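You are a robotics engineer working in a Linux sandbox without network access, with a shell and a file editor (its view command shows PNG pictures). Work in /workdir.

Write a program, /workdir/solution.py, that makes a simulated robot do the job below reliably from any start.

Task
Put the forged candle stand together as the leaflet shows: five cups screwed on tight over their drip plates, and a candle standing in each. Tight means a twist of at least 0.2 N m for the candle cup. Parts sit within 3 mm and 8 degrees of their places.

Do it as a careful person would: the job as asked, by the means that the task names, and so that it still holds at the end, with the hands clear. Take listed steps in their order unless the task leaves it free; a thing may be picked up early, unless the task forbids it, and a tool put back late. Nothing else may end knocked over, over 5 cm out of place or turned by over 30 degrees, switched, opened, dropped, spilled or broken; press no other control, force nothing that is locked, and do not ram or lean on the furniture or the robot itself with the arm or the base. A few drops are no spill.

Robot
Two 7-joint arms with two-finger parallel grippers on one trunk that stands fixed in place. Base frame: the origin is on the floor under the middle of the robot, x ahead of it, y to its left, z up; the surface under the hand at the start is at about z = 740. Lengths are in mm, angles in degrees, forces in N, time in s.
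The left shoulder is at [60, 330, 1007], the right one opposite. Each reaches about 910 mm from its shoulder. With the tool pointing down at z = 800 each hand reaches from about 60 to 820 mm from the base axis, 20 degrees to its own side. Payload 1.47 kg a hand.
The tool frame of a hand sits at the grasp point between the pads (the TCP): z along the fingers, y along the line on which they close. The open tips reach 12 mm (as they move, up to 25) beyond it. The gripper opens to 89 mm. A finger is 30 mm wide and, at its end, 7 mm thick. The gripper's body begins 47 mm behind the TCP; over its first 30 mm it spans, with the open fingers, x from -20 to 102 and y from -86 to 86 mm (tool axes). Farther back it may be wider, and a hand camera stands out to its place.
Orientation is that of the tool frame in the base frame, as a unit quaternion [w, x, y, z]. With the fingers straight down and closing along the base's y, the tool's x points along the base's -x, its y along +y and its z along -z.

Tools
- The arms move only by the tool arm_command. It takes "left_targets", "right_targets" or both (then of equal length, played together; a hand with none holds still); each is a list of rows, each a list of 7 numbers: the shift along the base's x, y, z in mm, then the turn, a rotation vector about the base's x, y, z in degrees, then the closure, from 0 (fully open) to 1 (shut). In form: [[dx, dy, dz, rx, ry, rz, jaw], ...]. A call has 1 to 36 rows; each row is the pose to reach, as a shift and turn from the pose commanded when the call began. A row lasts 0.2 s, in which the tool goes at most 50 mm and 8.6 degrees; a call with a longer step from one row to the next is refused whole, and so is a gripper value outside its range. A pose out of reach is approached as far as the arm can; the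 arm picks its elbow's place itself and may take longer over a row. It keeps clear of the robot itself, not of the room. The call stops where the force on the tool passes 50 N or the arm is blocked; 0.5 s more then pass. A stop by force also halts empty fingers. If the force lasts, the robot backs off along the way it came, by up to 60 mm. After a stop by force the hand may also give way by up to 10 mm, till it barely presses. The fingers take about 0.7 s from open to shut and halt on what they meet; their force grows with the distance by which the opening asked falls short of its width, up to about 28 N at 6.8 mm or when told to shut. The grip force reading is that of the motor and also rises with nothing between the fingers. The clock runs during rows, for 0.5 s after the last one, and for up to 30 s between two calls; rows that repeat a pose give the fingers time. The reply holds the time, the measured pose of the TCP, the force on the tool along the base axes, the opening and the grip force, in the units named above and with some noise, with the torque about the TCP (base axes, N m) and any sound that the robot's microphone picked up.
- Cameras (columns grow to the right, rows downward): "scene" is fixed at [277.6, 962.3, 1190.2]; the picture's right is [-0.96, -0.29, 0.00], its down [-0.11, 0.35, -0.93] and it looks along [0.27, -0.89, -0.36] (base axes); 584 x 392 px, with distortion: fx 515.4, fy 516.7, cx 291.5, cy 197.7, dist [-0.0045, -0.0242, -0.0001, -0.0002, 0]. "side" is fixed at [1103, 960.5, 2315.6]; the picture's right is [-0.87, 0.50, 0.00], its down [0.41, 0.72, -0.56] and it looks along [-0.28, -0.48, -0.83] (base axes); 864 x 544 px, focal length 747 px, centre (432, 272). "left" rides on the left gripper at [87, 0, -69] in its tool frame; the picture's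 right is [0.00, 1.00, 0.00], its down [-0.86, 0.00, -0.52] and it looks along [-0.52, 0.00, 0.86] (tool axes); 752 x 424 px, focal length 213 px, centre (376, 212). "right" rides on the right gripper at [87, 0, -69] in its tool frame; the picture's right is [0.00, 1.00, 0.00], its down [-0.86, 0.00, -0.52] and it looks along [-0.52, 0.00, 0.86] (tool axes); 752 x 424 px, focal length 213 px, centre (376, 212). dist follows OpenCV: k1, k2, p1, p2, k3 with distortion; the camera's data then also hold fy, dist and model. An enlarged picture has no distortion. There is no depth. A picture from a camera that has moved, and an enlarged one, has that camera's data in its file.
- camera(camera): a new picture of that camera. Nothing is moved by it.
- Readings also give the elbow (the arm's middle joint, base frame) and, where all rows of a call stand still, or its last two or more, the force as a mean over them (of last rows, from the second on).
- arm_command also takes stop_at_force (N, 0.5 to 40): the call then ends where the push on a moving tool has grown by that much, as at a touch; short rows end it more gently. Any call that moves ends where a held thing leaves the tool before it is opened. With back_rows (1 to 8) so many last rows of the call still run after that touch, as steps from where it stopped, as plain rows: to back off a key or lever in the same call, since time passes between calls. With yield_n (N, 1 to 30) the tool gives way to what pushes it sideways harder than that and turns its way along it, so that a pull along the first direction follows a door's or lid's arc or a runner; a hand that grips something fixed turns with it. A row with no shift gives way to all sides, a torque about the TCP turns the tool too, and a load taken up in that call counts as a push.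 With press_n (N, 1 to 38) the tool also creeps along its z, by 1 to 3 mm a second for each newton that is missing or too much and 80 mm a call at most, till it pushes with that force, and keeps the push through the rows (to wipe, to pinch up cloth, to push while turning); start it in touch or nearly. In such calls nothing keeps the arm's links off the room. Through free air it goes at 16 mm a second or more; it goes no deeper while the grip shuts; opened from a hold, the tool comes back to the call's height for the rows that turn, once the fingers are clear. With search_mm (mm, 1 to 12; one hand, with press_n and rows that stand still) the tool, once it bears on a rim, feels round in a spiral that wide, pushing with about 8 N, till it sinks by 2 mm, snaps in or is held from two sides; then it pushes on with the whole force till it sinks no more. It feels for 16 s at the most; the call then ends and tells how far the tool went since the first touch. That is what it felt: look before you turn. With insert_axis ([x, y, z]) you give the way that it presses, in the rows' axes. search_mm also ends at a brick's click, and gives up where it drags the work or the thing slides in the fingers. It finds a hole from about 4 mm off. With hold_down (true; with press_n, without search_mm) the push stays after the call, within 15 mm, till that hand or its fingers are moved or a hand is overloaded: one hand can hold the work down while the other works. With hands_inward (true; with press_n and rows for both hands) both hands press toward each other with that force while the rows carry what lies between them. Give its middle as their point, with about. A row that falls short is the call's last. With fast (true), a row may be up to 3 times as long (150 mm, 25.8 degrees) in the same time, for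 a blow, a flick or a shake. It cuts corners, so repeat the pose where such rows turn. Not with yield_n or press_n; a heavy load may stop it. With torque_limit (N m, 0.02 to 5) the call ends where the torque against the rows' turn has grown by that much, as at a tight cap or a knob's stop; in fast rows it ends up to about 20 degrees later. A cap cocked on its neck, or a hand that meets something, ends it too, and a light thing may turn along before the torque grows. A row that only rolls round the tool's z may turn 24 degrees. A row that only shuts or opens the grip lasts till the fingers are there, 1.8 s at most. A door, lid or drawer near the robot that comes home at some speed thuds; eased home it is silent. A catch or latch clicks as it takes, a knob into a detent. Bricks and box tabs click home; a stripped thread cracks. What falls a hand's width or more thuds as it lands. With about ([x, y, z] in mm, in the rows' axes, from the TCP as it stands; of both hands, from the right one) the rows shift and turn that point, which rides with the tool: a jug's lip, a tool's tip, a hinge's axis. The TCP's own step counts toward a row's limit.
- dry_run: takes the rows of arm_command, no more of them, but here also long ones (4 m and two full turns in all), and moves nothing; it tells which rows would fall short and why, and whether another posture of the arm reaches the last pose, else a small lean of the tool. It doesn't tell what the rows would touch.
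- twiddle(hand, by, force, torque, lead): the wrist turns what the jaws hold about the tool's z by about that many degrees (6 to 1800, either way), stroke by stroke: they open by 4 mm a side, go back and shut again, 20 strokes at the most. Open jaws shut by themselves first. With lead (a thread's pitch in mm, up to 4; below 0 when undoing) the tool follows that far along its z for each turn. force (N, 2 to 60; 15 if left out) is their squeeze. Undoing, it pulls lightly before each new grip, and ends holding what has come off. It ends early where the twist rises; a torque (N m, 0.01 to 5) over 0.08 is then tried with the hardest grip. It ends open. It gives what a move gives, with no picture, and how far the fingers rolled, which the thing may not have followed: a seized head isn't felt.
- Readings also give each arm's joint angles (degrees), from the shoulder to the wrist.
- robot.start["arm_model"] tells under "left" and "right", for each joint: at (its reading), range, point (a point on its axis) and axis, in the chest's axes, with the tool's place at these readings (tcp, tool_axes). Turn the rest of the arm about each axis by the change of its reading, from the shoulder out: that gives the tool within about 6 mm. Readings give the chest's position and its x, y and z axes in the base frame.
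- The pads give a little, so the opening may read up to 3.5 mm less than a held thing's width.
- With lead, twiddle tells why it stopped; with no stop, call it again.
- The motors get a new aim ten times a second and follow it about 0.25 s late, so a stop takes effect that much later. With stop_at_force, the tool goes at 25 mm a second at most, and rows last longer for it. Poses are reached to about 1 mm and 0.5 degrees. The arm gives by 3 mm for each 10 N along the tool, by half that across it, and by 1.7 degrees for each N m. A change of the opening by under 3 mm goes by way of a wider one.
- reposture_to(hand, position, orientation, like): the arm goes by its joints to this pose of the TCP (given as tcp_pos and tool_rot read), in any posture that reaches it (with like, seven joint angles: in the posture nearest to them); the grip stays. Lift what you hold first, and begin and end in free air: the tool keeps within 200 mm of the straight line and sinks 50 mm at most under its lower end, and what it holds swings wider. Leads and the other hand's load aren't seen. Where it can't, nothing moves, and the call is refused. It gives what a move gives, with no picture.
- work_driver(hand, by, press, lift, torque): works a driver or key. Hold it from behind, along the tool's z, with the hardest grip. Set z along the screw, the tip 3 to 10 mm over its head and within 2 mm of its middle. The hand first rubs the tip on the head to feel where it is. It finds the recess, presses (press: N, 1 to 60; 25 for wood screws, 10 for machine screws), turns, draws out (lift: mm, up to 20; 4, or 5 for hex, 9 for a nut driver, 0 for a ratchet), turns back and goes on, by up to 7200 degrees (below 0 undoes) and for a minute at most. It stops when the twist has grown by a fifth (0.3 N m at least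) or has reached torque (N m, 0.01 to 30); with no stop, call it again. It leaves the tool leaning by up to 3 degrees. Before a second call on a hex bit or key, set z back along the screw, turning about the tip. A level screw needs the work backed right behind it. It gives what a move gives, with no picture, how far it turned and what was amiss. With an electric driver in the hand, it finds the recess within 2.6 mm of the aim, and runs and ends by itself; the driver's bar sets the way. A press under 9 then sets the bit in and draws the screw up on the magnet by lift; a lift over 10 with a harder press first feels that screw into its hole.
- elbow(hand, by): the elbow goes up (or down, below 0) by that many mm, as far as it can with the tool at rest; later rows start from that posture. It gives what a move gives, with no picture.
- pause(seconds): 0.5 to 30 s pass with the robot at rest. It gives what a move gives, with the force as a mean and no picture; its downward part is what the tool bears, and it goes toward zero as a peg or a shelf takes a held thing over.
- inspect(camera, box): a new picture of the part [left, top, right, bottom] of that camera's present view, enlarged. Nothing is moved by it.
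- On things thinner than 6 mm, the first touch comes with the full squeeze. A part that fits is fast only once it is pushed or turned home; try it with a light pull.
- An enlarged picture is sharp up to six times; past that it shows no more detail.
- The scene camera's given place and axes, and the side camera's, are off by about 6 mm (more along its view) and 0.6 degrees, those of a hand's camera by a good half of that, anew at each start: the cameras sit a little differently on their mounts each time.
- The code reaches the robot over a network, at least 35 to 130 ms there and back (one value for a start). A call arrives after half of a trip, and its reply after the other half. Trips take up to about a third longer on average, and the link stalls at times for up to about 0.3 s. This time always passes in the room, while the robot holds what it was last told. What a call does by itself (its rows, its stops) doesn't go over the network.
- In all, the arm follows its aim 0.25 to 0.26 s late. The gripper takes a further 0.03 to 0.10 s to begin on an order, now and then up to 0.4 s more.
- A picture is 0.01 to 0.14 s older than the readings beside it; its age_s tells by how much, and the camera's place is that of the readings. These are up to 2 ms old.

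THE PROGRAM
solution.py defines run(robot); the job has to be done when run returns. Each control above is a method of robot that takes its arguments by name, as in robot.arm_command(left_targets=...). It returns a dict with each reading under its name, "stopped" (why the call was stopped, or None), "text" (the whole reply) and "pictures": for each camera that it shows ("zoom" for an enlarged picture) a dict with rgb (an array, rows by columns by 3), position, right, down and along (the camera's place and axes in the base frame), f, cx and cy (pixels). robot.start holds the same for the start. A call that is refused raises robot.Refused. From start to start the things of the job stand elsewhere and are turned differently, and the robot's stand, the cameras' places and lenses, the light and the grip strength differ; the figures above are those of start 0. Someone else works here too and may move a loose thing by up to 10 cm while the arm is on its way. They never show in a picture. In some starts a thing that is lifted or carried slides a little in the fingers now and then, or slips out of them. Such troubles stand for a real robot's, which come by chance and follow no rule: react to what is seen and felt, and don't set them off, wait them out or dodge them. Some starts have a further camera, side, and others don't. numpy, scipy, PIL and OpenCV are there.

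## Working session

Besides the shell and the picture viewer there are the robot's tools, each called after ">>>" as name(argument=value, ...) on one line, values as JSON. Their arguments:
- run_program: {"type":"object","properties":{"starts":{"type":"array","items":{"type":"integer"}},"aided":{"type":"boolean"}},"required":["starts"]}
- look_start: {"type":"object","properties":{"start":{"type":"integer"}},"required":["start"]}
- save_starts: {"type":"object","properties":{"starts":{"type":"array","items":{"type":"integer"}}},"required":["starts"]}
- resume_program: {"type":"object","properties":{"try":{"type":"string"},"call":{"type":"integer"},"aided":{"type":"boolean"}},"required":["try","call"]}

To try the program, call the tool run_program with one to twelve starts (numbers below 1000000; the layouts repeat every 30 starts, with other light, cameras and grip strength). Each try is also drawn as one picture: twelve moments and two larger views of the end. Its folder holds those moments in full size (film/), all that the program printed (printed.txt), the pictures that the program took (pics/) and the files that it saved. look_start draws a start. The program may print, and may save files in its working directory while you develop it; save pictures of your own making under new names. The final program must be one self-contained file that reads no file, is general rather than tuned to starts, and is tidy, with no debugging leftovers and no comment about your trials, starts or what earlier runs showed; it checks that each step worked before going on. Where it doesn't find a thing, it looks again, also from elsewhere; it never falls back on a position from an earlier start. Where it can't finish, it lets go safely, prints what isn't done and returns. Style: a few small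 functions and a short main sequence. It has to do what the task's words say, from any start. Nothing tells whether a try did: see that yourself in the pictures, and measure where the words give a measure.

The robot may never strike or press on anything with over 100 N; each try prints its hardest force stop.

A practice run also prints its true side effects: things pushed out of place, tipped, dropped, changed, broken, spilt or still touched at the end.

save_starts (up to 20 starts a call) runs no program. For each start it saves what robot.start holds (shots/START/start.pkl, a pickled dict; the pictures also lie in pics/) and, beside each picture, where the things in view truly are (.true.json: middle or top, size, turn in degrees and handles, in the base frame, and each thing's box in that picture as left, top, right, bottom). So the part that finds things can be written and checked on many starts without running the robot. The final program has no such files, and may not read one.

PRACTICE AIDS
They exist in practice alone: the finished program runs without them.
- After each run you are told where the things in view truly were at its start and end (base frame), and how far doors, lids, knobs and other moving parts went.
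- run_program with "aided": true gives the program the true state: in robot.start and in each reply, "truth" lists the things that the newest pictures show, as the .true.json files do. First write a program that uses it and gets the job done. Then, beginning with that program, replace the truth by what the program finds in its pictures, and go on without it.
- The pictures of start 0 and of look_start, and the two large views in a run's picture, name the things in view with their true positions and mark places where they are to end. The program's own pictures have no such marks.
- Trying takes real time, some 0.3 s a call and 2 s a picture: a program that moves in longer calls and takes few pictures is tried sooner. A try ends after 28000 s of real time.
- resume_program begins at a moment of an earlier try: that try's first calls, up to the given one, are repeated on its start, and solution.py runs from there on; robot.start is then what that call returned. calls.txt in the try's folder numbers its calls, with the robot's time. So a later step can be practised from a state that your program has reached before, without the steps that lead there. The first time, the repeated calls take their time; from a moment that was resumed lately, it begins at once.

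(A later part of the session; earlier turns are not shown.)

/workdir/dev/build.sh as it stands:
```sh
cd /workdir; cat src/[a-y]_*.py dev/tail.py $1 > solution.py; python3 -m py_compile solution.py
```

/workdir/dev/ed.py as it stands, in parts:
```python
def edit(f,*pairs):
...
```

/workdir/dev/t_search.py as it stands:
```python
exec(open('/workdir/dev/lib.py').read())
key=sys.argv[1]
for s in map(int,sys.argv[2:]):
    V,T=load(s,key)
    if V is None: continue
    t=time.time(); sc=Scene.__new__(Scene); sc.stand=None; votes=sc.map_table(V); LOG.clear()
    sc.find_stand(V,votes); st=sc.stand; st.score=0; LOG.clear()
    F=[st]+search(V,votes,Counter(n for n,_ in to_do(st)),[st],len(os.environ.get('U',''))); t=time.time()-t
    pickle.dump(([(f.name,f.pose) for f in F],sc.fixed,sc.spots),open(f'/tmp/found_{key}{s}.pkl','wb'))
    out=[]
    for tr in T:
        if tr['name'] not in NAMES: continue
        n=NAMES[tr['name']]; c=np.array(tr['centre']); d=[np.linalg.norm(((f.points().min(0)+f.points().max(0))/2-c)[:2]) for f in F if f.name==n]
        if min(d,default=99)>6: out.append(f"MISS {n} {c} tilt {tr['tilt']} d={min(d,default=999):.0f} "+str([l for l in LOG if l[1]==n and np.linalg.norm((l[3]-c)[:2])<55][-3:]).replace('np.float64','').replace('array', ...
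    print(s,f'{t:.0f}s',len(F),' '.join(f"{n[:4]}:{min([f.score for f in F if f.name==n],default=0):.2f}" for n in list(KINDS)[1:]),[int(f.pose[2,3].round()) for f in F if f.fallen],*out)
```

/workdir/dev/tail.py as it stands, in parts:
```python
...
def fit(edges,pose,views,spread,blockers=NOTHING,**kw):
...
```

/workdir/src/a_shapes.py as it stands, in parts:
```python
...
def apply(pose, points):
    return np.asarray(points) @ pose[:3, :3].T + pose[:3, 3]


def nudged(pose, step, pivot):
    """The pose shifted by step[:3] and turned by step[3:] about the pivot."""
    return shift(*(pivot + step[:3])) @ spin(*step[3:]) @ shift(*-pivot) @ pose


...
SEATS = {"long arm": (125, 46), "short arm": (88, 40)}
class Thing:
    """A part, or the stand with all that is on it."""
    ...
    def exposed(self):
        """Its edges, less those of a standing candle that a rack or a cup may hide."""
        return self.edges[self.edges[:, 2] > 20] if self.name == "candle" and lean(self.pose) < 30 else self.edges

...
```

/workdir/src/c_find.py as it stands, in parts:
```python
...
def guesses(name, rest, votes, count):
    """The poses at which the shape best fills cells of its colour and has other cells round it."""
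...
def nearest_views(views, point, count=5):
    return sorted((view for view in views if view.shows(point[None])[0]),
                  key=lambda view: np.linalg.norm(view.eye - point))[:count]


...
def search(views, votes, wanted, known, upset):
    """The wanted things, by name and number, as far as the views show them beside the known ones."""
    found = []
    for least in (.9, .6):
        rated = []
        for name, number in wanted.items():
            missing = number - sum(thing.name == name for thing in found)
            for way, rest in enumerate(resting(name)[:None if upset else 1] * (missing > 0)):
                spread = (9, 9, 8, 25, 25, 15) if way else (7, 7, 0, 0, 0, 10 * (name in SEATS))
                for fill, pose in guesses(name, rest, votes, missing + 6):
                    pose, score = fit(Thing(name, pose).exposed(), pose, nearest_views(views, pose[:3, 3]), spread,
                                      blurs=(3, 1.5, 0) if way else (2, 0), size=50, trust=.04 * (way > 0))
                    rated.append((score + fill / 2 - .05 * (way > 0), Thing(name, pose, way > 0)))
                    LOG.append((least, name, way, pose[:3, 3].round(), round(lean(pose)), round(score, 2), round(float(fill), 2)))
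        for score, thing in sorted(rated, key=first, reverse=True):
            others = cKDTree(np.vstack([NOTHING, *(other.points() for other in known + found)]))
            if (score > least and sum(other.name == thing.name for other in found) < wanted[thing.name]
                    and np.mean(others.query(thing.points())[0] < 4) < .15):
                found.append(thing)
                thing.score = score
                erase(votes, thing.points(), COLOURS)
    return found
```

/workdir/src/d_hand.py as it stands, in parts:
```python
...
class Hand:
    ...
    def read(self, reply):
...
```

```bash
cd /workdir && cat src/f_job.py dev/tail.py dev/t_views.py dev/lib.py dev/sum.py
```

```text
# ---------------------------------------------------------------- the job

TORQUE = .4                                 # N m; tight is 0.2 or more
ON_SEAT = {"plate": 0, "cup": 1.5, "candle": 14}


def seats(stand):
    """The five seats in the stand's axes, the highest first."""
    found = [shift(z=190)]
    for name, (span, rise) in reversed(SEATS.items()):
        arm = (stand.places(name) or [spin(z=90 * (name == "short arm"))])[0]
        found += [shift(*apply(arm, (x, 0, 0))[:2], STACK[name] + rise) for x in (span, -span)]
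    return found


def to_do(stand):
    """The parts that the stand still lacks, with their places, in the leaflet's order."""
    steps = [(name, shift(z=height) @ spin(z=90 * (name == "short arm"))) for name, height in STACK.items()]
    steps += [(name, shift(z=height) @ seat) for name, height in ON_SEAT.items()
              for seat in seats(stand)[::-1 if name == "candle" else 1]]
    return [step for step in steps if not stand.has(*step)]


def entry_height(name):
    """How far over its place a part first meets the post, stud or cup that guides it."""
    return KINDS["foot"].height - STACK[name] if name in STACK else {"plate": 10, "cup": 8.5, "candle": 21.5}[name]


def fetch(scene, name, place):
    """Picks up such a part in a way that suits its place; first brings it within reach if need be."""
    goal = scene.stand.pose @ place
    lowest = shift(z=max(entry_height(name) - KINDS[name].grip - 52, 0)) @ goal
    for _ in range(4):
        things = sorted((thing for thing in scene.loose if thing.name == name),
                        key=lambda thing: np.linalg.norm(thing.pose[:2, 3] - goal[:2, 3]))
        if not things:
            raise Trouble(f"no {name} in sight")
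        for thing in things:
            rise = goal[2, 3] + entry_height(name) + 25 - lowest[2, 3]
            plan = plan_carry(scene, thing, lowest, rise, (0,) if name == "cup" else TILTS)
            if plan:
                pick_up(scene, thing, plan)
                return plan.hand, place @ np.linalg.inv(lowest) @ plan.goal
        if not any(park(scene, thing) for thing in things):
            if name not in SEATS:
                break
            bring_arm_in(scene, things[0])
    raise Trouble(f"no hand can take the {name}")


def line_up(scene, hand, place):
    """Holds the part over its place and looks at both. Returns the place as seen."""
    thing, stand = hand.held, scene.stand
    entry, seen = entry_height(thing.name), stand.pose
    depth = {"plate": 15, "cup": 4.5, "candle": 3}.get(thing.name, 40)
    offset = stand.edges[:, :3] - apply(place, (0, 0, thing.kind.height * (place[2, 2] < 0))) - entry * UP
    guide = stand.edges[(np.linalg.norm(offset[:, :2], axis=1) < 28) & (offset[:, 2] > -depth)]
    for _ in range(3):
        goal = seen @ place
        hover = backed(shift(z=entry) @ goal @ np.linalg.inv(hand.hold), max(28, .8 * thing.kind.width))
        if np.linalg.norm(hover[:3, 3] - hand.pose[:3, 3]) > 70:
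            scene.travel(hand, hover)
        else:
            hand.move(hover)
        held = thing.points()
        view = hand.look(np.r_[held[np.linalg.norm(held - hand.pose[:3, 3], axis=1) < 75], apply(seen, guide[:, :3])])
        change = check_hold(hand, view)
        if change > 15:
            raise Trouble(f"the {thing.name} has moved in the fingers")
        seen, score = fit(stand.edges if thing.name in STACK else guide, seen, [view], (10, 10, 0, 0, 0, 0),
                          thing.points(), blurs=(3, 1, .4, 0), trust=.05)
        if thing.name == "cup":             # the plate may lie a little off the stud's middle
            seen, _ = fit(stud(shift(z=-ON_SEAT["cup"]) @ place), seen, [view], (1.8, 1.8, 0, 0, 0, 0), blurs=(.4, 0), trust=.05)
        if score < .35:
            raise Trouble("the stand is not where it was")
        if max(change, np.linalg.norm((seen @ place - goal)[:3, 3])) < 4:
            break
    return seen @ place


def lower(scene, hand, place):
    """Lowers the held part over its guide, as far as the hand can follow it."""
    name = hand.held.name
    entry = entry_height(name)
    for offset in (0, 0, 0, .7, -.7, 0):    # the camera is least sure along its own direction
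        tool = line_up(scene, hand, place) @ np.linalg.inv(hand.hold) @ shift(offset)
        top = apply(np.linalg.inv(tool), scene.stand.pose[:3, 3] + KINDS["foot"].height * UP)
        end = max((top[2] + 42) / tool[2, 2], -1) if name in STACK else -2
        for height in (entry + 12, entry + 3):
            hand.move(shift(z=height) @ tool)
        hand.move(shift(z=end) @ tool, touch=15 if name in STACK else 5)
        left = hand.pose[2, 3] - tool[2, 3]
        LOG.append(f"lower {name}: entry {entry} end {end:.1f} left {left:.1f} miss {step_between(tool, hand.pose)} F {hand.force}")
        if left < max(end, 0) + {"cup": 6, "candle": 8}.get(name, 4):
            return
        hand.move(shift(z=entry + 20) @ tool, pace=15)
    raise Trouble(f"the {name} does not go on")


def screw(hand):
    """Turns the cup between the fingers until it is tight."""
    cup, hand.held = hand.held, None
    if lean(hand.pose) < 178.5:
        hand.grip(cup.kind.width + 12)
        hand.move(aim((*cup.pose[:2, 3], hand.pose[2, 3]), heading(hand.pose[:, 1]) + 90))
    for _ in range(4):
        text = hand.call("twiddle", hand=hand.side, by=1440, lead=1, torque=TORQUE)["text"]
        LOG.append("twiddle " + text.split("]]")[-1].replace("\n", " | ") + f" z {hand.pose[2, 3]:.1f}")
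        hand.jaw = float(1 - hand.width / 89)
        if "torque asked for" in text:
            return
        if "no room" in text:
            break
    raise Trouble("the cup does not get tight")


def confirm(scene, name, place):
    """Looks, from a second side if need be, whether such a part sits on the place, and records that."""
    stand, edges = scene.stand, Thing(name, place).exposed()
    others = [part for part in stand.parts if part[1] is not place]
    stand.load(others)
    goal, blockers = stand.pose @ place, stand.points()
    stand.load([*others, (name, place)])
    points, tilt = apply(goal, edges[:, :3]), 10 * (name == "plate") + 4 * (name in SEATS or name == "candle")
    for away in (0, 100):
        hand = watch(scene, points.mean(0), 40, 170, away)
        if hand.width < 30:
            hand.grip(50)
        view = hand.look(points)
        pose, score = fit(edges, goal, [view], (5, 5, 12, tilt, tilt, 6 * (name in SEATS)), blockers, blurs=(3, 1, 0), trust=.05)
        off = step_between(goal, pose)
        LOG.append(f"confirm {name}: score {score:.2f} off {off}")
        if score > .45 and off[2] < (6 if name in ("cup", "candle") else 3) and lean(pose) < 6:
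            stand.load([*others, (name, place @ spin(z=off[5]) if name in SEATS else place)])
            return True
    stand.load(others)
    return False


def mount(scene, name, place):
    """Puts one part on its place and checks that it sits there."""
    hand, held_place = fetch(scene, name, place)
    scene.pending = name, place
    lower(scene, hand, held_place)
    if name == "cup":
        screw(hand)
    let_go(hand, 40)
    if not confirm(scene, name, place):
        raise Trouble(f"the {name} does not sit on its place")
    scene.pending = None


def review(scene):
    """Checks the stand: the part last handled may have gone on after all, and a plate or candle may have come off."""
    stand = scene.stand
    if scene.pending and confirm(scene, *scene.pending) and scene.pending[0] == "cup":
        cup = Thing("cup", stand.pose @ scene.pending[1])
        _, hand, hold = min(ranked(scene, cup, grasps(cup, 0), scene.fixed), key=first)
        take(scene, hand, cup, hold)
        screw(hand)
        let_go(hand, 40)
    scene.pending = None
    for name, place in stand.parts:
        if name == "candle" or name == "plate" and not stand.has("cup", place):
            confirm(scene, name, place)


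def survey(scene):
    """Finds the stand and all that is not yet on it; looks again from elsewhere if something is missing."""
    views = []
    for offset in (0, 40):
        views += [view for hand in scene.hands for view in scene.look_round(hand, offset)]
        votes = scene.map_table(views)
        if not scene.find_stand(views, votes):
            continue
        if not scene.stand.places("long arm"):
            look_down_post(scene)
        review(scene)
        wanted = Counter(name for name, _ in to_do(scene.stand))
        scene.loose = search(views, votes, wanted, [scene.stand], scene.upset or offset > 0)
        if len(scene.loose) == sum(wanted.values()):
            return
    if not scene.stand:
        raise Trouble("the foot is not in sight")


def assemble(scene):
    """Puts on all that the stand lacks, then checks it."""
    if not scene.stand.parts:
        bring_foot_in(scene)
    while to_do(scene.stand):
        mount(scene, *to_do(scene.stand)[0])
    review(scene)
    if to_do(scene.stand):
        raise Trouble("a candle has come off")


def run(robot):
    scene, most, setbacks = Scene(robot), 0, 0
    while setbacks < 6:
        try:
            free_hands(scene)
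            survey(scene)
            assemble(scene)
            break
        except Trouble as trouble:
            print("Trouble:", trouble)
            LOG.append(f"TROUBLE {trouble}")
            scene.upset = True
            for hand in scene.hands:
                hand.mishaps.append(hand.pose)
            done = len(scene.stand.parts) if scene.stand else 0
            most, setbacks = max(most, done), 0 if done > most else setbacks + 1
    try:
        free_hands(scene)
    except Trouble as trouble:
        print("Trouble:", trouble)
    lacking = [name for name, _ in to_do(scene.stand)] if scene.stand else ["everything"]
    print("Not done: " + ", ".join(lacking) if lacking else "The candle stand is together.")

# ---- development harness
import os as _os, time as _time, pickle as _pickle, traceback as _tb
np.set_printoptions(suppress=True,precision=1,linewidth=250)
class _Log(list):
    clock=0; calls=0; pics=0
    def append(s,x):
        if isinstance(x,str): open('log.txt','a').write(f'[{s.clock:.0f}s c{s.calls}] {x}\n')
LOG=_Log()
class _Robot:
    def __init__(s,r): s.r=r; s.start=r.start; s.Refused=r.Refused
    def __getattr__(s,k):
        def f(**kw):
            r=getattr(s.r,k)(**kw); LOG.calls+=1; LOG.clock=r.get('clock',LOG.clock)
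            if r.get('pictures'): LOG.pics+=1; LOG.truth=r.get('truth')
            if k=='arm_command':
                side='left' if 'left_targets' in kw else 'right'; rows=kw[side+'_targets']
                extra=' | '.join(l for l in r['text'].split('\n') if not l.startswith(('left_','right_','chest','clock','stops so far')) and 'joints allow' not in l)
                open('moves.txt','a').write(f"[{LOG.clock:.0f}s c{LOG.calls}] {side} n={len(rows)} {np.array(rows[-1])} -> {r[side+'_tcp_pos']} w={r[side+'_grip_width']} F={r[side+'_contact_force']} T={r[side+'_wrist_torque']} q={np.round(r[side+'_joint angles']).astype(int)} {extra}\n")
                if extra and 'as much as was asked' not in extra: LOG.append('NOTE '+extra[:200])
            return r
        return f
_fit=fit
def fit(edges,pose,views,spread,blockers=NOTHING,**kw):
    p,sc=_fit(edges,pose,views,spread,blockers,**kw)
    import sys; who=sys._getframe(1).f_code.co_name
    if len(views)==1 and who!='<genexpr>':
        v=views[0]; n=len(_os.listdir('fits'))//2
        LOG.append(f'  fit#{n} {who} {sc:.2f} at {p[:3,3]} moved {step_between(pose,p)}')
        im=(255*(v.rgb/255.)**.7).astype('u1')
        for u in v.pixel(visible(edges,p,v,blockers)[0]): cv2.circle(im,tuple((u*8).round().astype(int).tolist()),8,(0,255,0),-1,cv2.LINE_AA,3)
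        cv2.putText(im,f'{n} {who} {sc:.2f}',(5,25),0,.9,(255,0,0),2); cv2.imwrite(f'fits/{n:03d}.jpg',im[...,::-1])
        d=dict(v.__dict__,fields={},rgb=cv2.imencode('.jpg',v.rgb,[1,97])[1])
        _pickle.dump((who,edges.astype('f4'),pose,d,spread,blockers[np.linalg.norm(blockers-v.eye,axis=1)<300].astype('f4'),kw,p,sc,getattr(LOG,'truth',None)),open(f'fits/{n:03d}.pkl','wb'))
    return p,sc
_ft=fit_turned
def fit_turned(e,p,v,*a):
    r=_ft(e,p,v,*a)
    if len(v)==1: LOG.append(f'  turned {r[1]:.2f} yaw {heading(r[0][:,0]):.1f}')
    return r
def _wrap(name,text):
    f=globals()[name]
    def g(*a,**k):
        LOG.append(name+' '+text(*a,**k)); return f(*a,**k)
    globals()[name]=g
def _tool(p): return f'{p[:3,3]} yaw {wrap(heading(p[:3,1])+90):.0f} tilt {180-lean(p):.0f}'
_wrap('take',lambda sc,h,t,hold:f'{t.name} {h.side} '+_tool(t.pose@np.linalg.inv(hold)))
_wrap('put_down',lambda sc,h,g:f'{h.held.name} at {g[:3,3]}')
def _state(sc): return dict(stand=sc.stand and (sc.stand.pose,sc.stand.parts),loose=[(t.name,t.pose) for t in sc.loose],fixed=sc.fixed,spots=sc.spots,reserved=sc.reserved,pending=sc.pending,hands=[(h.mount,h.bias,h.lag,h.jaw) for h in sc.hands])
def restore(sc,f):
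    d=_pickle.load(open(f,'rb')); sc.stand=Thing('foot',d['stand'][0]); sc.stand.load(d['stand'][1])
    sc.loose=[Thing(*a) for a in d['loose']]; sc.fixed,sc.spots,sc.reserved,sc.pending=d['fixed'],d['spots'],d['reserved'],d.get('pending')
    for h,v in zip(sc.hands,d['hands']): h.mount,h.bias,h.lag,h.jaw=v
def _save(sc,*a):
    _pickle.dump(_state(sc),open(f'state_{LOG.calls}.pkl','wb')); return f'{a[0] if a else ""} cpu {_time.process_time():.0f}'
for _n in ('mount','bring_foot_in','free_hands'): _wrap(_n,_save)
def resumed(robot,run,call):
    LOG.calls=call; r=robot.pause(seconds=.5); lens=_pickle.load(open('/workdir/shots/0/start.pkl','rb'))['pictures']; robot.start=dict(r,pictures=lens)
    sc=Scene(robot); restore(sc,f'/workdir/runs/{run}/state_{call}.pkl')
    for h in sc.hands: h.read(r)
    return sc
_vote=vote
def vote(views):
    _pickle.dump([dict(v.__dict__,fields={},truth=getattr(LOG,'truth',None)) for v in views],open(f'views_{LOG.calls}.pkl','wb')); return _vote(views)
_search=search
def search(views,votes,wanted,known,upset):
    F=_search(views,votes,wanted,known,upset); low=sorted(F,key=lambda t:t.score-t.fallen)[:max(2,sum(t.fallen for t in F))]
    LOG.append(f'found {len(F)} of {sum(wanted.values())} lacking {dict(wanted-Counter(t.name for t in F))} lowest '+'; '.join(f'{t.name} {t.pose[:3,3].round().astype(int)} {lean(t.pose):.0f} {t.score:.2f}'+'*'*t.fallen for t in low)); return F
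_run=run
def run(robot):
    _os.makedirs('fits',exist_ok=True)
    try: globals().get('experiment',_run)(_Robot(robot))
    except Exception: LOG.append('CRASH '+' | '.join(l.strip() for l in _tb.format_exc().split('\n') if l.startswith(('  File',)) or l[:1].isalpha() or l[:1]=='<')[-400:].replace('File "solution.py", ','')); print('crash')
    import resource; LOG.append(f'end cpu {_time.process_time():.0f} rss {resource.getrusage(0).ru_maxrss//1024}')
exec(open('/workdir/dev/lib.py').read())
def redo(run,c,draw_=False):
    V=getviews(f'/workdir/runs/{run}/views_{c}.pkl')
    f=sorted((g for g in glob.glob(f'/workdir/runs/{run}/state_*.pkl') if int(g.split('_')[-1][:-4])<c),key=lambda f:int(f.split('_')[-1][:-4]))[-1]
    d=pickle.load(open(f,'rb')); sc=Scene.__new__(Scene); sc.stand=Thing('foot',d['stand'][0]); sc.stand.load(d['stand'][1]); sc.reserved=d['reserved']
    t=time.time(); votes=sc.map_table(V); sc.find_stand(V,votes); want=Counter(n for n,_ in to_do(sc.stand)); LOG.clear()
    sc.loose=F=search(V,votes,want,[sc.stand],True)
    print(run,c,f'{time.time()-t:.0f}s lacking',dict(want-Counter(t.name for t in F)),'low %.2f'%min(t.score for t in F),[f'{t.name} {apply(t.pose,(0,0,t.kind.height/2)).round().astype(int)} l{lean(t.pose):.0f} h{heading(t.pose[:,2]):.0f} {t.score:.2f}' for t in F if t.fallen])
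    return sc,V
if __name__=='__main__':
    for a in sys.argv[1:]: redo(*a.split(':')[:1],int(a.split(':')[1]))
import glob,pickle,os,sys,time; sys.path.insert(0,"/workdir/dev")
exec(''.join(open(f).read() for f in sorted(glob.glob('/workdir/src/[a-y]_*.py'))))
np.set_printoptions(suppress=True,precision=2,linewidth=200)
NAMES={'candle stand foot':'foot','twisted sleeve':'sleeve','long scrolled arm':'long arm','short scrolled arm':'short arm','brass collar':'collar','bright spindle':'spindle','drip plate':'plate','candle':'candle'}
def load(s,key='a'):
    f=sorted(glob.glob(f'/workdir/runs/*_start{s}/survey.pkl'))[-1]; S=pickle.load(open(f,'rb')); c=f.replace('survey','mount2')
    if not os.path.exists(c): pickle.dump({k:calibrate([View(p,np.zeros(6),9) for p in S['a'][k]]) for k in('left','right')},open(c,'wb'))
    M=pickle.load(open(c,'rb'))
    if key not in S: return None,None
    return [View(p,M[k],p.get('width',9)) for k in M for p in S[key][k]],S[key]['truth']
def draw(v,edges,pose,blockers=np.zeros((0,3)),im=None,col=(0,255,0)):
    if im is None: im=(255*(v.rgb/255.)**.7).astype('u1')
    for u in v.pixel(visible(edges,pose,v,blockers)[0]): cv2.circle(im,tuple((u*8).round().astype(int).tolist()),7,col,-1,cv2.LINE_AA,3)
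    return im
def sheet(ims,cols=2,sc=1.,f='/tmp/m.png'):
    W,H=int(752*sc),int(424*sc); o=[]
    for i in ims:
        k=min(W/i.shape[1],H/i.shape[0]); i=cv2.resize(i,None,fx=k,fy=k,interpolation=cv2.INTER_AREA)[:H,:W]; c=np.zeros((H,W,3),'u1'); c[:i.shape[0],:i.shape[1]]=i; o.append(c)
    while len(o)%cols: o.append(o[0]*0)
    cv2.imwrite(f,np.vstack([np.hstack(o[i:i+cols]) for i in range(0,len(o),cols)])[...,::-1])
LOG=[]
def getfit(run,n):
    who,edges,pose,d,spread,blockers,kw,p,sc,truth=pickle.load(open(glob.glob(f'/workdir/runs/{run}')[0]+f'/fits/{n:03d}.pkl','rb'))
    v=View.__new__(View); v.__dict__=dict(d,rgb=cv2.imdecode(d['rgb'],1)); return edges.astype(float),pose,v,spread,blockers,kw,p,sc,truth
def getviews(f):
    out=[]
    for d in pickle.load(open(f,'rb')): v=View.__new__(View); v.__dict__=d; out.append(v)
    return out
def rectify(v,pose,R,k,g=.7):
    y,x=np.mgrid[R:-R:-1/k,-R:R:1/k]; return cv2.remap((255*(v.rgb/255.)**g).astype('u1'),v.pixel(apply(pose,np.dstack([x,y,0*x]))),None,2)
"""short summary of the newest run (or the given ones)"""
import sys,glob,re,os,numpy as np
runs=sys.argv[1:] or [sorted(os.listdir('/workdir/runs'))[-1][:3]]
for d in sorted((d for r in runs for d in glob.glob(f'/workdir/runs/{r}*' if '_' not in r else f'/workdir/runs/{r}')),key=lambda d:(d.split('/')[-1][:3],int(d.split('start')[1]))):
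    if not os.path.exists(d+'/log.txt'): print(d,'no log'); continue
    L=[l for l in open(d+'/log.txt').read().replace('stops so far: 1, the hardest at 50 N','').split('\n') if not l.endswith('NOTE ') and 'held thing left' not in l]; shown=0; sc={}; last=''
    print('##',d.split('/')[-1],[l for l in L if l][-1][:60])
    for l in L:
        m=re.search(r'fit#(\d+) (\w+) (-?[\d.]+)',l)
        if re.search(r'\] (mount|take) ',l): last=l.split('] ')[1].split()[1]
        if m: sc.setdefault(m[2],[]).append((float(m[3]),m[1],last))
        m=re.search(r'lower (.*): entry ([\d.]+) end (\S+) left (\S+)',l)
        bad=m and float(m[4])>max(float(m[3]),0)+{'cup':5,'candle':2.5}.get(m[1],2.5)
        m=re.search(r'found (\d+) of (\d+)',l)
        if bad or m and (m[1]!=m[2] or float(l.split()[-1])<.9) or any(k in l for k in('TROUBLE','CRASH','NOTE')) and (shown:=shown+1)<14: print('  ',re.sub(r' +',' ',l)[:330 if 'CRASH' in l else 170])
    tw=[]; t=0
    for l in L:
        m=re.search(r'twiddle.*rolled: (\S+)',l)
        if m:
            t+=float(m[1])
            if 'stopped' in l: tw.append(f'{t:.0f}'+('' if 'torque asked' in l else '?')); t=0
    print('   low:',' '.join(f'{k[:5]} {min(v)[0]:.2f}#{min(v)[1]}{min(v)[2][:4]}' for k,v in sc.items()),'turns',*tw)
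```

```bash
cd /workdir && cat dev/ed.py && python3 - <<'E'
exec(open('dev/ed.py').read())
edit('src/c_find.py',
('''                spread = (9, 9, 8, 25, 25, 15) if way else (7, 7, 0, 0, 0, 10 * (name in SEATS))
                for fill, pose in guesses(name, rest, votes, missing + 6):
                    pose, score = fit(Thing(name, pose).exposed(), pose, nearest_views(views, pose[:3, 3]), spread,
                                      blurs=(3, 1.5, 0) if way else (2, 0), size=50, trust=.04 * (way > 0))
''','''                for fill, pose in guesses(name, rest, votes, missing + 6):
                    pose, score = settle(Thing(name, pose, way > 0), views)
'''),
('''def search(views''','''def settle(thing, views):
    """The pose near a guess that fits the views, and its score. The guess at a short lying thing may point any way."""
    edges, pose = thing.exposed(), thing.pose
    middle = apply(pose, edges[:, :3].mean(0))
    views = nearest_views(views, middle)
    if not thing.fallen:
        return fit(edges, pose, views, (7, 7, 0, 0, 0, 10 * (thing.name in SEATS)), blurs=(2, 0), size=50)
    turns = range(0, 360 if thing.name == "cup" else 180, 30) if abs(pose[2, 2]) < .9 and thing.kind.width < 2 * thing.kind.height < 100 else [0]
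    return max((fit(edges, nudged(pose, np.array([0, 0, 0, 0, 0, turn]), middle), views, (9, 9, 8, 25, 25, 18),
                    blurs=(3, 1.5, 0), size=50, trust=.04) for turn in turns), key=itemgetter(1))


def search(views'''))
E
python3 dev/t_views.py 025_start1:176 025_start1:220 2>&1 | cut -c1-300
```

```text
def edit(f,*pairs):
    f='/workdir/'+f; s=open(f).read()
    for a,b in pairs:
        if isinstance(a,tuple):
            i=s.index(a[0]); j=s.index(a[1],i) if a[1] else len(s); s=s[:i]+b+s[j:]
        else:
            assert a in s,(f,a); s=s.replace(a,b)
    open(f,'w').write(s)
025_start1 176 62s lacking {} low 0.83 ['collar [636 318 756] l99 h-62 1.18']
025_start1 220 60s lacking {} low 0.82 ['collar [636 318 756] l96 h-64 1.12']
```

```bash
cd /workdir && (python3 dev/t_search.py a 0 3 2>&1 | cut -c1-200 | head) && sh dev/build.sh && wc -l solution.py
```

```text
0 12s 21 slee:1.43 long:1.10 coll:1.38 shor:1.03 spin:1.21 plat:1.33 cup:1.26 cand:0.97 []
3 14s 21 slee:1.57 long:1.12 coll:1.36 shor:0.96 spin:1.18 plat:1.24 cup:1.31 cand:0.77 []
1345 solution.py
```

>>> run_program(starts=[7,8,9,10,11,12,13,14], aided=true)

```text
start 7: the program ran to its end; ended at 566 s after 308 calls; force stops 0; side effects: none; picture: runs/027_start7/film.png
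truly, at the start (base frame, mm): candle stand foot middle [586.0, 27.0, 840.0], turned 167.0 degrees; twisted sleeve middle [744.0, 49.0, 771.0], turned 78.0 degrees; long scrolled arm middle [826.0, 263.0, 768.0], turned 91.0 degrees; brass collar middle [610.0, 189.0, 753.0], turned -153.0 degrees; short scrolled arm middle [659.0, 374.0, 765.0], turned 119.0 degrees; bright spindle middle [593.0, 504.0, 763.0], turned 27.0 degrees; drip plate middle [548.0, -146.0, 760.0], turned -89.0 degrees; candle middle [396.0, 357.0, 791.0], turned -79.0 degrees; drip plate middle [550.0, -236.0, 760.0], turned -89.0 degrees; candle middle [407.0, 302.0, 791.0], turned -79.0 degrees; drip plate middle [552.0, -326.0, 760.0], turned -89.0 degrees; candle middle [418.0, 247.0, 791.0], turned -79.0 degrees; drip plate middle [629.0, -189.0, 760.0], turned -89.0 degrees; candle middle [429.0, 192.0, 791.0], turned -79.0 degrees; drip plate middle [631.0, -279.0, 760.0], turned -89.0 degrees; candle middle [440.0, 137.0, 791.0], turned -79.0 degrees
truly, at the end (base frame, mm): candle stand foot middle [385.0, -17.0, 840.0], turned 167.0 degrees; twisted sleeve middle [386.0, -18.0, 795.0], turned 44.0 degrees; long scrolled arm middle [385.0, -17.0, 854.0], turned 168.0 degrees; brass collar middle [386.0, -17.0, 855.0], turned -175.0 degrees; short scrolled arm middle [385.0, -17.0, 893.0], turned 77.0 degrees; bright spindle middle [385.0, -17.0, 907.0], turned -32.0 degrees; drip plate middle [385.0, -17.0, 934.0], turned -87.0 degrees; candle middle [396.0, 357.0, 791.0], turned -79.0 degrees; drip plate middle [405.0, 68.0, 912.0], turned -56.0 degrees; candle middle [407.0, 302.0, 791.0], turned -79.0 degrees; drip plate middle [264.0, 8.0, 876.0], turned -57.0 degrees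; candle middle [418.0, 247.0, 791.0], turned -79.0 degrees; drip plate middle [365.0, -102.0, 912.0], turned -56.0 degrees; candle middle [429.0, 192.0, 791.0], turned -79.0 degrees; drip plate middle [507.0, -42.0, 876.0], turned -57.0 degrees; candle middle [440.0, 137.0, 791.0], turned -79.0 degrees
Trouble: the right hand refused: row 1 steps farther than a row can; nothing moved
Trouble: the right hand refused: row 1 steps farther than a row can; nothing moved
Trouble: the right hand refused: row 1 steps farther than a row can; nothing moved
Trouble: the right hand refused: row 1 steps farther than a row can; nothing moved
Trouble: the right hand refused: row 1 steps farther than a row can; nothing moved
Trouble: the right hand refused: row 1 steps farther than a row can; nothing moved
Trouble: the right hand refused: row 1 steps farther than a row can; nothing moved
Trouble: the right hand refused: row 1 steps farther than a row can; nothing moved
Not done: cup, cup, cup, cup, candle, candle, candle, candle, candle

start 8: the program ran to its end; ended at 1246 s after 473 calls; force stops 0; side effects: none; picture: runs/027_start8/film.png
truly, at the start (base frame, mm): candle stand foot middle [704.0, -42.0, 840.0], turned 18.0 degrees; twisted sleeve middle [536.0, -39.0, 771.0], turned 177.0 degrees; long scrolled arm middle [698.0, 418.0, 768.0], turned -97.0 degrees; brass collar middle [512.0, 80.0, 753.0], turned 0.0 degrees; short scrolled arm middle [814.0, 180.0, 765.0], turned -76.0 degrees; bright spindle middle [647.0, 226.0, 763.0], turned -143.0 degrees; drip plate middle [654.0, -218.0, 760.0], turned -74.0 degrees; candle middle [441.0, 408.0, 791.0], turned -70.0 degrees; drip plate middle [679.0, -305.0, 760.0], turned -74.0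 degrees; candle middle [460.0, 356.0, 791.0], turned -70.0 degrees; drip plate middle [705.0, -391.0, 760.0], turned -74.0 degrees; candle middle [479.0, 303.0, 791.0], turned -70.0 degrees; drip plate middle [743.0, -239.0, 760.0], turned -74.0 degrees; candle middle [498.0, 250.0, 791.0], turned -70.0 degrees; drip plate middle [769.0, -325.0, 760.0], turned -74.0 degrees; candle middle [517.0, 198.0, 791.0], turned -70.0 degrees
truly, at the end (base frame, mm): candle stand foot middle [420.0, 82.0, 840.0], turned 18.0 degrees; twisted sleeve middle [420.0, 83.0, 795.0], turned -178.0 degrees; long scrolled arm middle [421.0, 82.0, 854.0], turned -162.0 degrees; brass collar middle [420.0, 82.0, 855.0], turned 4.0 degrees; short scrolled arm middle [421.0, 82.0, 893.0], turned -71.0 degrees; bright spindle middle [421.0, 81.0, 907.0], turned -179.0 degrees; drip plate middle [421.0, 82.0, 934.0], turned -43.0 degrees; candle middle [421.0, 82.0, 990.0], turned -128.0 degrees; drip plate middle [448.0, -2.0, 912.0], turned 4.0 degrees; candle middle [393.0, 165.0, 968.0], turned -68.0 degrees; drip plate middle [301.0, 43.0, 876.0], turned -11.0 degrees; candle middle [449.0, -1.0, 968.0], turned -82.0 degrees; drip plate middle [393.0, 164.0, 912.0], turned -41.0 degrees; candle middle [540.0, 121.0, 932.0], turned -67.0 degrees; drip plate middle [539.0, 121.0, 876.0], turned -86.0 degrees; candle middle [302.0, 44.0, 932.0], turned -98.0 degrees
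The candle stand is together.

start 9: the program ran to its end; ended at 903 s after 390 calls; force stops 0; side effects: none; picture: runs/027_start9/film.png
truly, at the start (base frame, mm): candle stand foot middle [737.0, -33.0, 840.0], turned -91.0 degrees; twisted sleeve middle [703.0, 152.0, 771.0], turned -115.0 degrees; long scrolled arm middle [814.0, 260.0, 768.0], turned 115.0 degrees; brass collar middle [522.0, -73.0, 753.0], turned -134.0 degrees; short scrolled arm middle [563.0, 339.0, 765.0], turned -110.0 degrees; bright spindle middle [664.0, 331.0, 763.0], turned -179.0 degrees; drip plate middle [568.0, -208.0, 760.0], turned -79.0 degrees; candle middle [410.0, 329.0, 791.0], turned -81.0 degrees; drip plate middle [585.0, -296.0, 760.0], turned -79.0 degrees; candle middle [419.0, 273.0, 791.0], turned -81.0 degrees; drip plate middle [601.0, -384.0, 760.0], turned -79.0 degrees; candle middle [427.0, 218.0, 791.0], turned -81.0 degrees; drip plate middle [655.0, -237.0, 760.0], turned -79.0 degrees; candle middle [436.0, 163.0, 791.0], turned -81.0 degrees; drip plate middle [672.0, -325.0, 760.0], turned -79.0 degrees; candle middle [444.0, 107.0, 791.0], turned -81.0 degrees
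truly, at the end (base frame, mm): candle stand foot middle [834.0, -46.0, 840.0], turned -83.0 degrees; twisted sleeve middle [703.0, 152.0, 771.0], turned -115.0 degrees; long scrolled arm middle [814.0, 260.0, 768.0], turned 115.0 degrees; brass collar middle [522.0, -73.0, 753.0], turned -134.0 degrees; short scrolled arm middle [563.0, 339.0, 765.0], turned -110.0 degrees; bright spindle middle [664.0, 331.0, 763.0], turned -179.0 degrees; drip plate middle [568.0, -208.0, 760.0], turned -79.0 degrees; candle middle [410.0, 329.0, 791.0], turned -81.0 degrees; drip plate middle [585.0, -296.0, 760.0], turned -79.0 degrees; candle middle [419.0, 273.0, 791.0], turned -81.0 degrees; drip plate middle [601.0, -384.0, 760.0], turned -79.0 degrees; candle middle [427.0, 218.0, 791.0], turned -81.0 degrees; drip plate middle [655.0, -237.0, 760.0], turned -79.0 degrees; candle middle [436.0, 163.0, 791.0], turned -81.0 degrees; drip plate middle [672.0, -325.0, 760.0], turned -79.0 degrees; candle middle [444.0, 107.0, 791.0], turned -81.0 degrees
Trouble: the post is not where it was
Trouble: the foot is not where it was
Trouble: the foot is not where it was
Trouble: the foot is not where it was
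Trouble: the foot is not where it was
Trouble: the foot is not where it was
Not done: sleeve, long arm, collar, short arm, spindle, plate, plate, plate, plate, plate, cup, cup, cup, cup, cup, candle, candle, candle, candle, candle

start 10: the program ran to its end; ended at 1206 s after 447 calls; force stops 0; side effects: none; picture: runs/027_start10/film.png
truly, at the start (base frame, mm): candle stand foot middle [440.0, 169.0, 840.0], turned 9.0 degrees; twisted sleeve middle [840.0, 432.0, 771.0], turned 34.0 degrees; long scrolled arm middle [773.0, 442.0, 768.0], turned -94.0 degrees; brass collar middle [670.0, 36.0, 753.0], turned 147.0 degrees; short scrolled arm middle [686.0, 407.0, 765.0], turned 77.0 degrees; bright spindle middle [587.0, 465.0, 763.0], turned -96.0 degrees; drip plate middle [661.0, -67.0, 760.0], turned -70.0 degrees; candle middle [526.0, 536.0, 791.0], turned -104.0 degrees; drip plate middle [692.0, -152.0, 760.0], turned -70.0 degrees; candle middle [513.0, 482.0, 791.0], turned -104.0 degrees; drip plate middle [723.0, -236.0, 760.0], turned -70.0 degrees; candle middle [500.0, 428.0, 791.0], turned -104.0 degrees; drip plate middle [751.0, -81.0, 760.0], turned -70.0 degrees; candle middle [486.0, 373.0, 791.0], turned -104.0 degrees; drip plate middle [783.0, -166.0, 760.0], turned -70.0 degrees; candle middle [473.0, 319.0, 791.0], turned -104.0 degrees
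truly, at the end (base frame, mm): candle stand foot middle [381.0, 80.0, 840.0], turned 9.0 degrees; twisted sleeve middle [381.0, 79.0, 795.0], turned -18.0 degrees; long scrolled arm middle [381.0, 80.0, 854.0], turned -172.0 degrees; brass collar middle [381.0, 80.0, 855.0], turned 147.0 degrees; short scrolled arm middle [382.0, 80.0, 893.0], turned -83.0 degrees; bright spindle middle [382.0, 80.0, 907.0], turned -144.0 degrees; drip plate middle [382.0, 80.0, 934.0], turned -46.0 degrees; candle middle [382.0, 80.0, 990.0], turned -170.0 degrees; drip plate middle [371.0, 168.0, 912.0], turned -22.0 degrees; candle middle [371.0, 167.0, 968.0], turned -154.0 degrees; drip plate middle [257.0, 63.0, 876.0], turned -37.0 degrees; candle middle [393.0, -6.0, 968.0], turned 175.0 degrees; drip plate middle [392.0, -7.0, 912.0], turned -37.0 degrees; candle middle [505.0, 98.0, 932.0], turned -156.0 degrees; drip plate middle [504.0, 98.0, 876.0], turned -98.0 degrees; candle middle [258.0, 63.0, 932.0], turned 175.0 degrees
The candle stand is together.

start 11: the program ran to its end; ended at 529 s after 284 calls; force stops 0; side effects: none; picture: runs/027_start11/film.png
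truly, at the start (base frame, mm): candle stand foot middle [454.0, -36.0, 840.0], turned -153.0 degrees; twisted sleeve middle [761.0, 64.0, 771.0], turned -23.0 degrees; long scrolled arm middle [814.0, 277.0, 768.0], turned -101.0 degrees; brass collar middle [477.0, 160.0, 753.0], turned -110.0 degrees; short scrolled arm middle [680.0, 327.0, 765.0], turned -106.0 degrees; bright spindle middle [493.0, 394.0, 763.0], turned -15.0 degrees; drip plate middle [612.0, -212.0, 760.0], turned -90.0 degrees; candle middle [556.0, 380.0, 791.0], turned -85.0 degrees; drip plate middle [612.0, -302.0, 760.0], turned -90.0 degrees; candle middle [561.0, 324.0, 791.0], turned -85.0 degrees; drip plate middle [613.0, -392.0, 760.0], turned -90.0 degrees; candle middle [565.0, 269.0, 791.0], turned -85.0 degrees; drip plate middle [692.0, -257.0, 760.0], turned -90.0 degrees; candle middle [570.0, 213.0, 791.0], turned -85.0 degrees; drip plate middle [693.0, -347.0, 760.0], turned -90.0 degrees; candle middle [574.0, 157.0, 791.0], turned -85.0 degrees
truly, at the end (base frame, mm): candle stand foot middle [386.0, -42.0, 840.0], turned -154.0 degrees; twisted sleeve middle [386.0, -41.0, 795.0], turned -55.0 degrees; long scrolled arm middle [386.0, -42.0, 854.0], turned -154.0 degrees; brass collar middle [386.0, -42.0, 855.0], turned -137.0 degrees; short scrolled arm middle [386.0, -42.0, 893.0], turned 117.0 degrees; bright spindle middle [386.0, -42.0, 907.0], turned -80.0 degrees; drip plate middle [386.0, -42.0, 934.0], turned -64.0 degrees; candle middle [556.0, 380.0, 791.0], turned -85.0 degrees; drip plate middle [347.0, 36.0, 912.0], turned -4.0 degrees; candle middle [561.0, 324.0, 791.0], turned -85.0 degrees; drip plate middle [274.0, -97.0, 876.0], turned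 -33.0 degrees; candle middle [565.0, 269.0, 791.0], turned -85.0 degrees; drip plate middle [425.0, -121.0, 912.0], turned -3.0 degrees; candle middle [570.0, 213.0, 791.0], turned -85.0 degrees; drip plate middle [497.0, 13.0, 876.0], turned -48.0 degrees; candle middle [574.0, 157.0, 791.0], turned -85.0 degrees
Trouble: the right hand refused: row 1 steps farther than a row can; nothing moved
Trouble: the right hand refused: row 1 steps farther than a row can; nothing moved
Trouble: the right hand refused: row 1 steps farther than a row can; nothing moved
Trouble: the right hand refused: row 1 steps farther than a row can; nothing moved
Trouble: the right hand refused: row 1 steps farther than a row can; nothing moved
Trouble: the right hand refused: row 1 steps farther than a row can; nothing moved
Trouble: the right hand refused: row 1 steps farther than a row can; nothing moved
Trouble: the right hand refused: row 1 steps farther than a row can; nothing moved
Not done: cup, cup, cup, cup, candle, candle, candle, candle, candle

start 12: the program ran to its end; ended at 1306 s after 511 calls; force stops 0; side effects: none; picture: runs/027_start12/film.png
truly, at the start (base frame, mm): candle stand foot middle [700.0, 20.0, 840.0], turned -143.0 degrees; twisted sleeve middle [521.0, 225.0, 771.0], turned 0.0 degrees; long scrolled arm middle [759.0, 311.0, 768.0], turned -93.0 degrees; brass collar middle [533.0, 48.0, 753.0], turned -9.0 degrees; short scrolled arm middle [704.0, 365.0, 765.0], turned -89.0 degrees; bright spindle middle [884.0, 140.0, 763.0], turned 63.0 degrees; drip plate middle [624.0, -159.0, 760.0], turned -99.0 degrees; candle middle [362.0, 314.0, 791.0], turned -71.0 degrees; drip plate middle [610.0, -248.0, 760.0], turned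 -99.0 degrees; candle middle [380.0, 261.0, 791.0], turned -71.0 degrees; drip plate middle [596.0, -337.0, 760.0], turned -99.0 degrees; candle middle [399.0, 208.0, 791.0], turned -71.0 degrees; drip plate middle [696.0, -216.0, 760.0], turned -99.0 degrees; candle middle [418.0, 156.0, 791.0], turned -71.0 degrees; drip plate middle [682.0, -305.0, 760.0], turned -99.0 degrees; candle middle [436.0, 103.0, 791.0], turned -71.0 degrees
truly, at the end (base frame, mm): candle stand foot middle [379.0, -41.0, 840.0], turned -143.0 degrees; twisted sleeve middle [380.0, -41.0, 795.0], turned -43.0 degrees; long scrolled arm middle [379.0, -41.0, 854.0], turned -143.0 degrees; brass collar middle [378.0, -41.0, 855.0], turned -25.0 degrees; short scrolled arm middle [379.0, -41.0, 893.0], turned 127.0 degrees; bright spindle middle [379.0, -41.0, 907.0], turned 32.0 degrees; drip plate middle [379.0, -41.0, 934.0], turned -81.0 degrees; candle middle [379.0, -42.0, 990.0], turned -93.0 degrees; drip plate middle [326.0, 28.0, 912.0], turned -16.0 degrees; candle middle [327.0, 29.0, 968.0], turned -93.0 degrees; drip plate middle [432.0, -111.0, 912.0], turned -122.0 degrees; candle middle [432.0, -111.0, 968.0], turned -108.0 degrees; drip plate middle [478.0, 34.0, 876.0], turned -77.0 degrees; candle middle [479.0, 34.0, 932.0], turned -108.0 degrees; drip plate middle [279.0, -117.0, 876.0], turned -32.0 degrees; candle middle [279.0, -116.0, 932.0], turned -154.0 degrees
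Trouble: the cup left the fingers
Trouble: stopped in row 3 (right hand): the held thing left the tool; the commanded pose is now the measured one
The candle stand is together.

start 13: the program ran to its end; ended at 1467 s after 587 calls; force stops 0; side effects: none; picture: runs/027_start13/film.png
truly, at the start (base frame, mm): candle stand foot middle [647.0, 151.0, 840.0], turned -87.0 degrees; twisted sleeve middle [451.0, 295.0, 771.0], turned 22.0 degrees; long scrolled arm middle [696.0, 588.0, 768.0], turned 80.0 degrees; brass collar middle [448.0, 521.0, 753.0], turned -102.0 degrees; short scrolled arm middle [793.0, 125.0, 765.0], turned 83.0 degrees; bright spindle middle [729.0, 366.0, 763.0], turned -27.0 degrees; drip plate middle [682.0, -82.0, 760.0], turned -87.0 degrees; candle middle [537.0, 513.0, 791.0], turned -79.0 degrees; drip plate middle [686.0, -171.0, 760.0], turned -87.0 degrees; candle middle [548.0, 458.0, 791.0], turned -79.0 degrees; drip plate middle [690.0, -261.0, 760.0], turned -87.0 degrees; candle middle [558.0, 403.0, 791.0], turned -79.0 degrees; drip plate middle [764.0, -123.0, 760.0], turned -87.0 degrees; candle middle [569.0, 348.0, 791.0], turned -79.0 degrees; drip plate middle [768.0, -213.0, 760.0], turned -87.0 degrees; candle middle [580.0, 293.0, 791.0], turned -79.0 degrees
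truly, at the end (base frame, mm): candle stand foot middle [382.0, -40.0, 840.0], turned -87.0 degrees; twisted sleeve middle [381.0, -40.0, 795.0], turned -29.0 degrees; long scrolled arm middle [382.0, -40.0, 854.0], turned -87.0 degrees; brass collar middle [383.0, -40.0, 855.0], turned 166.0 degrees; short scrolled arm middle [382.0, -40.0, 893.0], turned -177.0 degrees; bright spindle middle [382.0, -40.0, 907.0], turned -84.0 degrees; drip plate middle [682.0, -82.0, 760.0], turned -87.0 degrees; candle middle [537.0, 513.0, 791.0], turned -79.0 degrees; drip plate middle [686.0, -171.0, 760.0], turned -87.0 degrees; candle middle [548.0, 458.0, 791.0], turned -79.0 degrees; drip plate middle [690.0, -261.0, 760.0], turned -87.0 degrees; candle middle [558.0, 403.0, 791.0], turned -79.0 degrees; drip plate middle [764.0, -123.0, 760.0], turned -87.0 degrees; candle middle [569.0, 348.0, 791.0], turned -79.0 degrees; drip plate middle [768.0, -213.0, 760.0], turned -87.0 degrees; candle middle [580.0, 293.0, 791.0], turned -79.0 degrees
Trouble: no plate in sight
Trouble: no plate in sight
Trouble: no plate in sight
Trouble: no plate in sight
Trouble: no plate in sight
Trouble: no plate in sight
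Trouble: no plate in sight
Not done: plate, plate, plate, plate, plate, cup, cup, cup, cup, cup, candle, candle, candle, candle, candle

start 14: the program ran to its end; ended at 1146 s after 454 calls; force stops 0; side effects: none; picture: runs/027_start14/film.png
truly, at the start (base frame, mm): candle stand foot middle [684.0, -4.0, 840.0], turned 176.0 degrees; twisted sleeve middle [524.0, 128.0, 771.0], turned -114.0 degrees; long scrolled arm middle [715.0, 236.0, 768.0], turned 103.0 degrees; brass collar middle [762.0, 432.0, 753.0], turned -55.0 degrees; short scrolled arm middle [910.0, 363.0, 765.0], turned -115.0 degrees; bright spindle middle [341.0, 174.0, 763.0], turned -116.0 degrees; drip plate middle [688.0, -139.0, 760.0], turned -97.0 degrees; candle middle [525.0, 432.0, 791.0], turned -90.0 degrees; drip plate middle [677.0, -228.0, 760.0], turned -97.0 degrees; candle middle [525.0, 376.0, 791.0], turned -90.0 degrees; drip plate middle [665.0, -317.0, 760.0], turned -97.0 degrees; candle middle [525.0, 320.0, 791.0], turned -90.0 degrees; drip plate middle [762.0, -193.0, 760.0], turned -97.0 degrees; candle middle [525.0, 264.0, 791.0], turned -90.0 degrees; drip plate middle [750.0, -283.0, 760.0], turned -97.0 degrees; candle middle [525.0, 208.0, 791.0], turned -90.0 degrees
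truly, at the end (base frame, mm): candle stand foot middle [381.0, -40.0, 840.0], turned -154.0 degrees; twisted sleeve middle [382.0, -40.0, 795.0], turned -126.0 degrees; long scrolled arm middle [381.0, -40.0, 854.0], turned -154.0 degrees; brass collar middle [382.0, -40.0, 855.0], turned -126.0 degrees; short scrolled arm middle [381.0, -40.0, 893.0], turned 115.0 degrees; bright spindle middle [381.0, -40.0, 907.0], turned -138.0 degrees; drip plate middle [381.0, -40.0, 934.0], turned -71.0 degrees; candle middle [382.0, -40.0, 990.0], turned -154.0 degrees; drip plate middle [343.0, 39.0, 912.0], turned -26.0 degrees; candle middle [343.0, 39.0, 968.0], turned 176.0 degrees; drip plate middle [418.0, -119.0, 912.0], turned -4.0 degrees; candle middle [418.0, -120.0, 968.0], turned 176.0 degrees; drip plate middle [494.0, 14.0, 876.0], turned -117.0 degrees; candle middle [494.0, 14.0, 932.0], turned -79.0 degrees; drip plate middle [268.0, -95.0, 876.0], turned -79.0 degrees; candle middle [269.0, -94.0, 932.0], turned -109.0 degrees
The candle stand is together.
```

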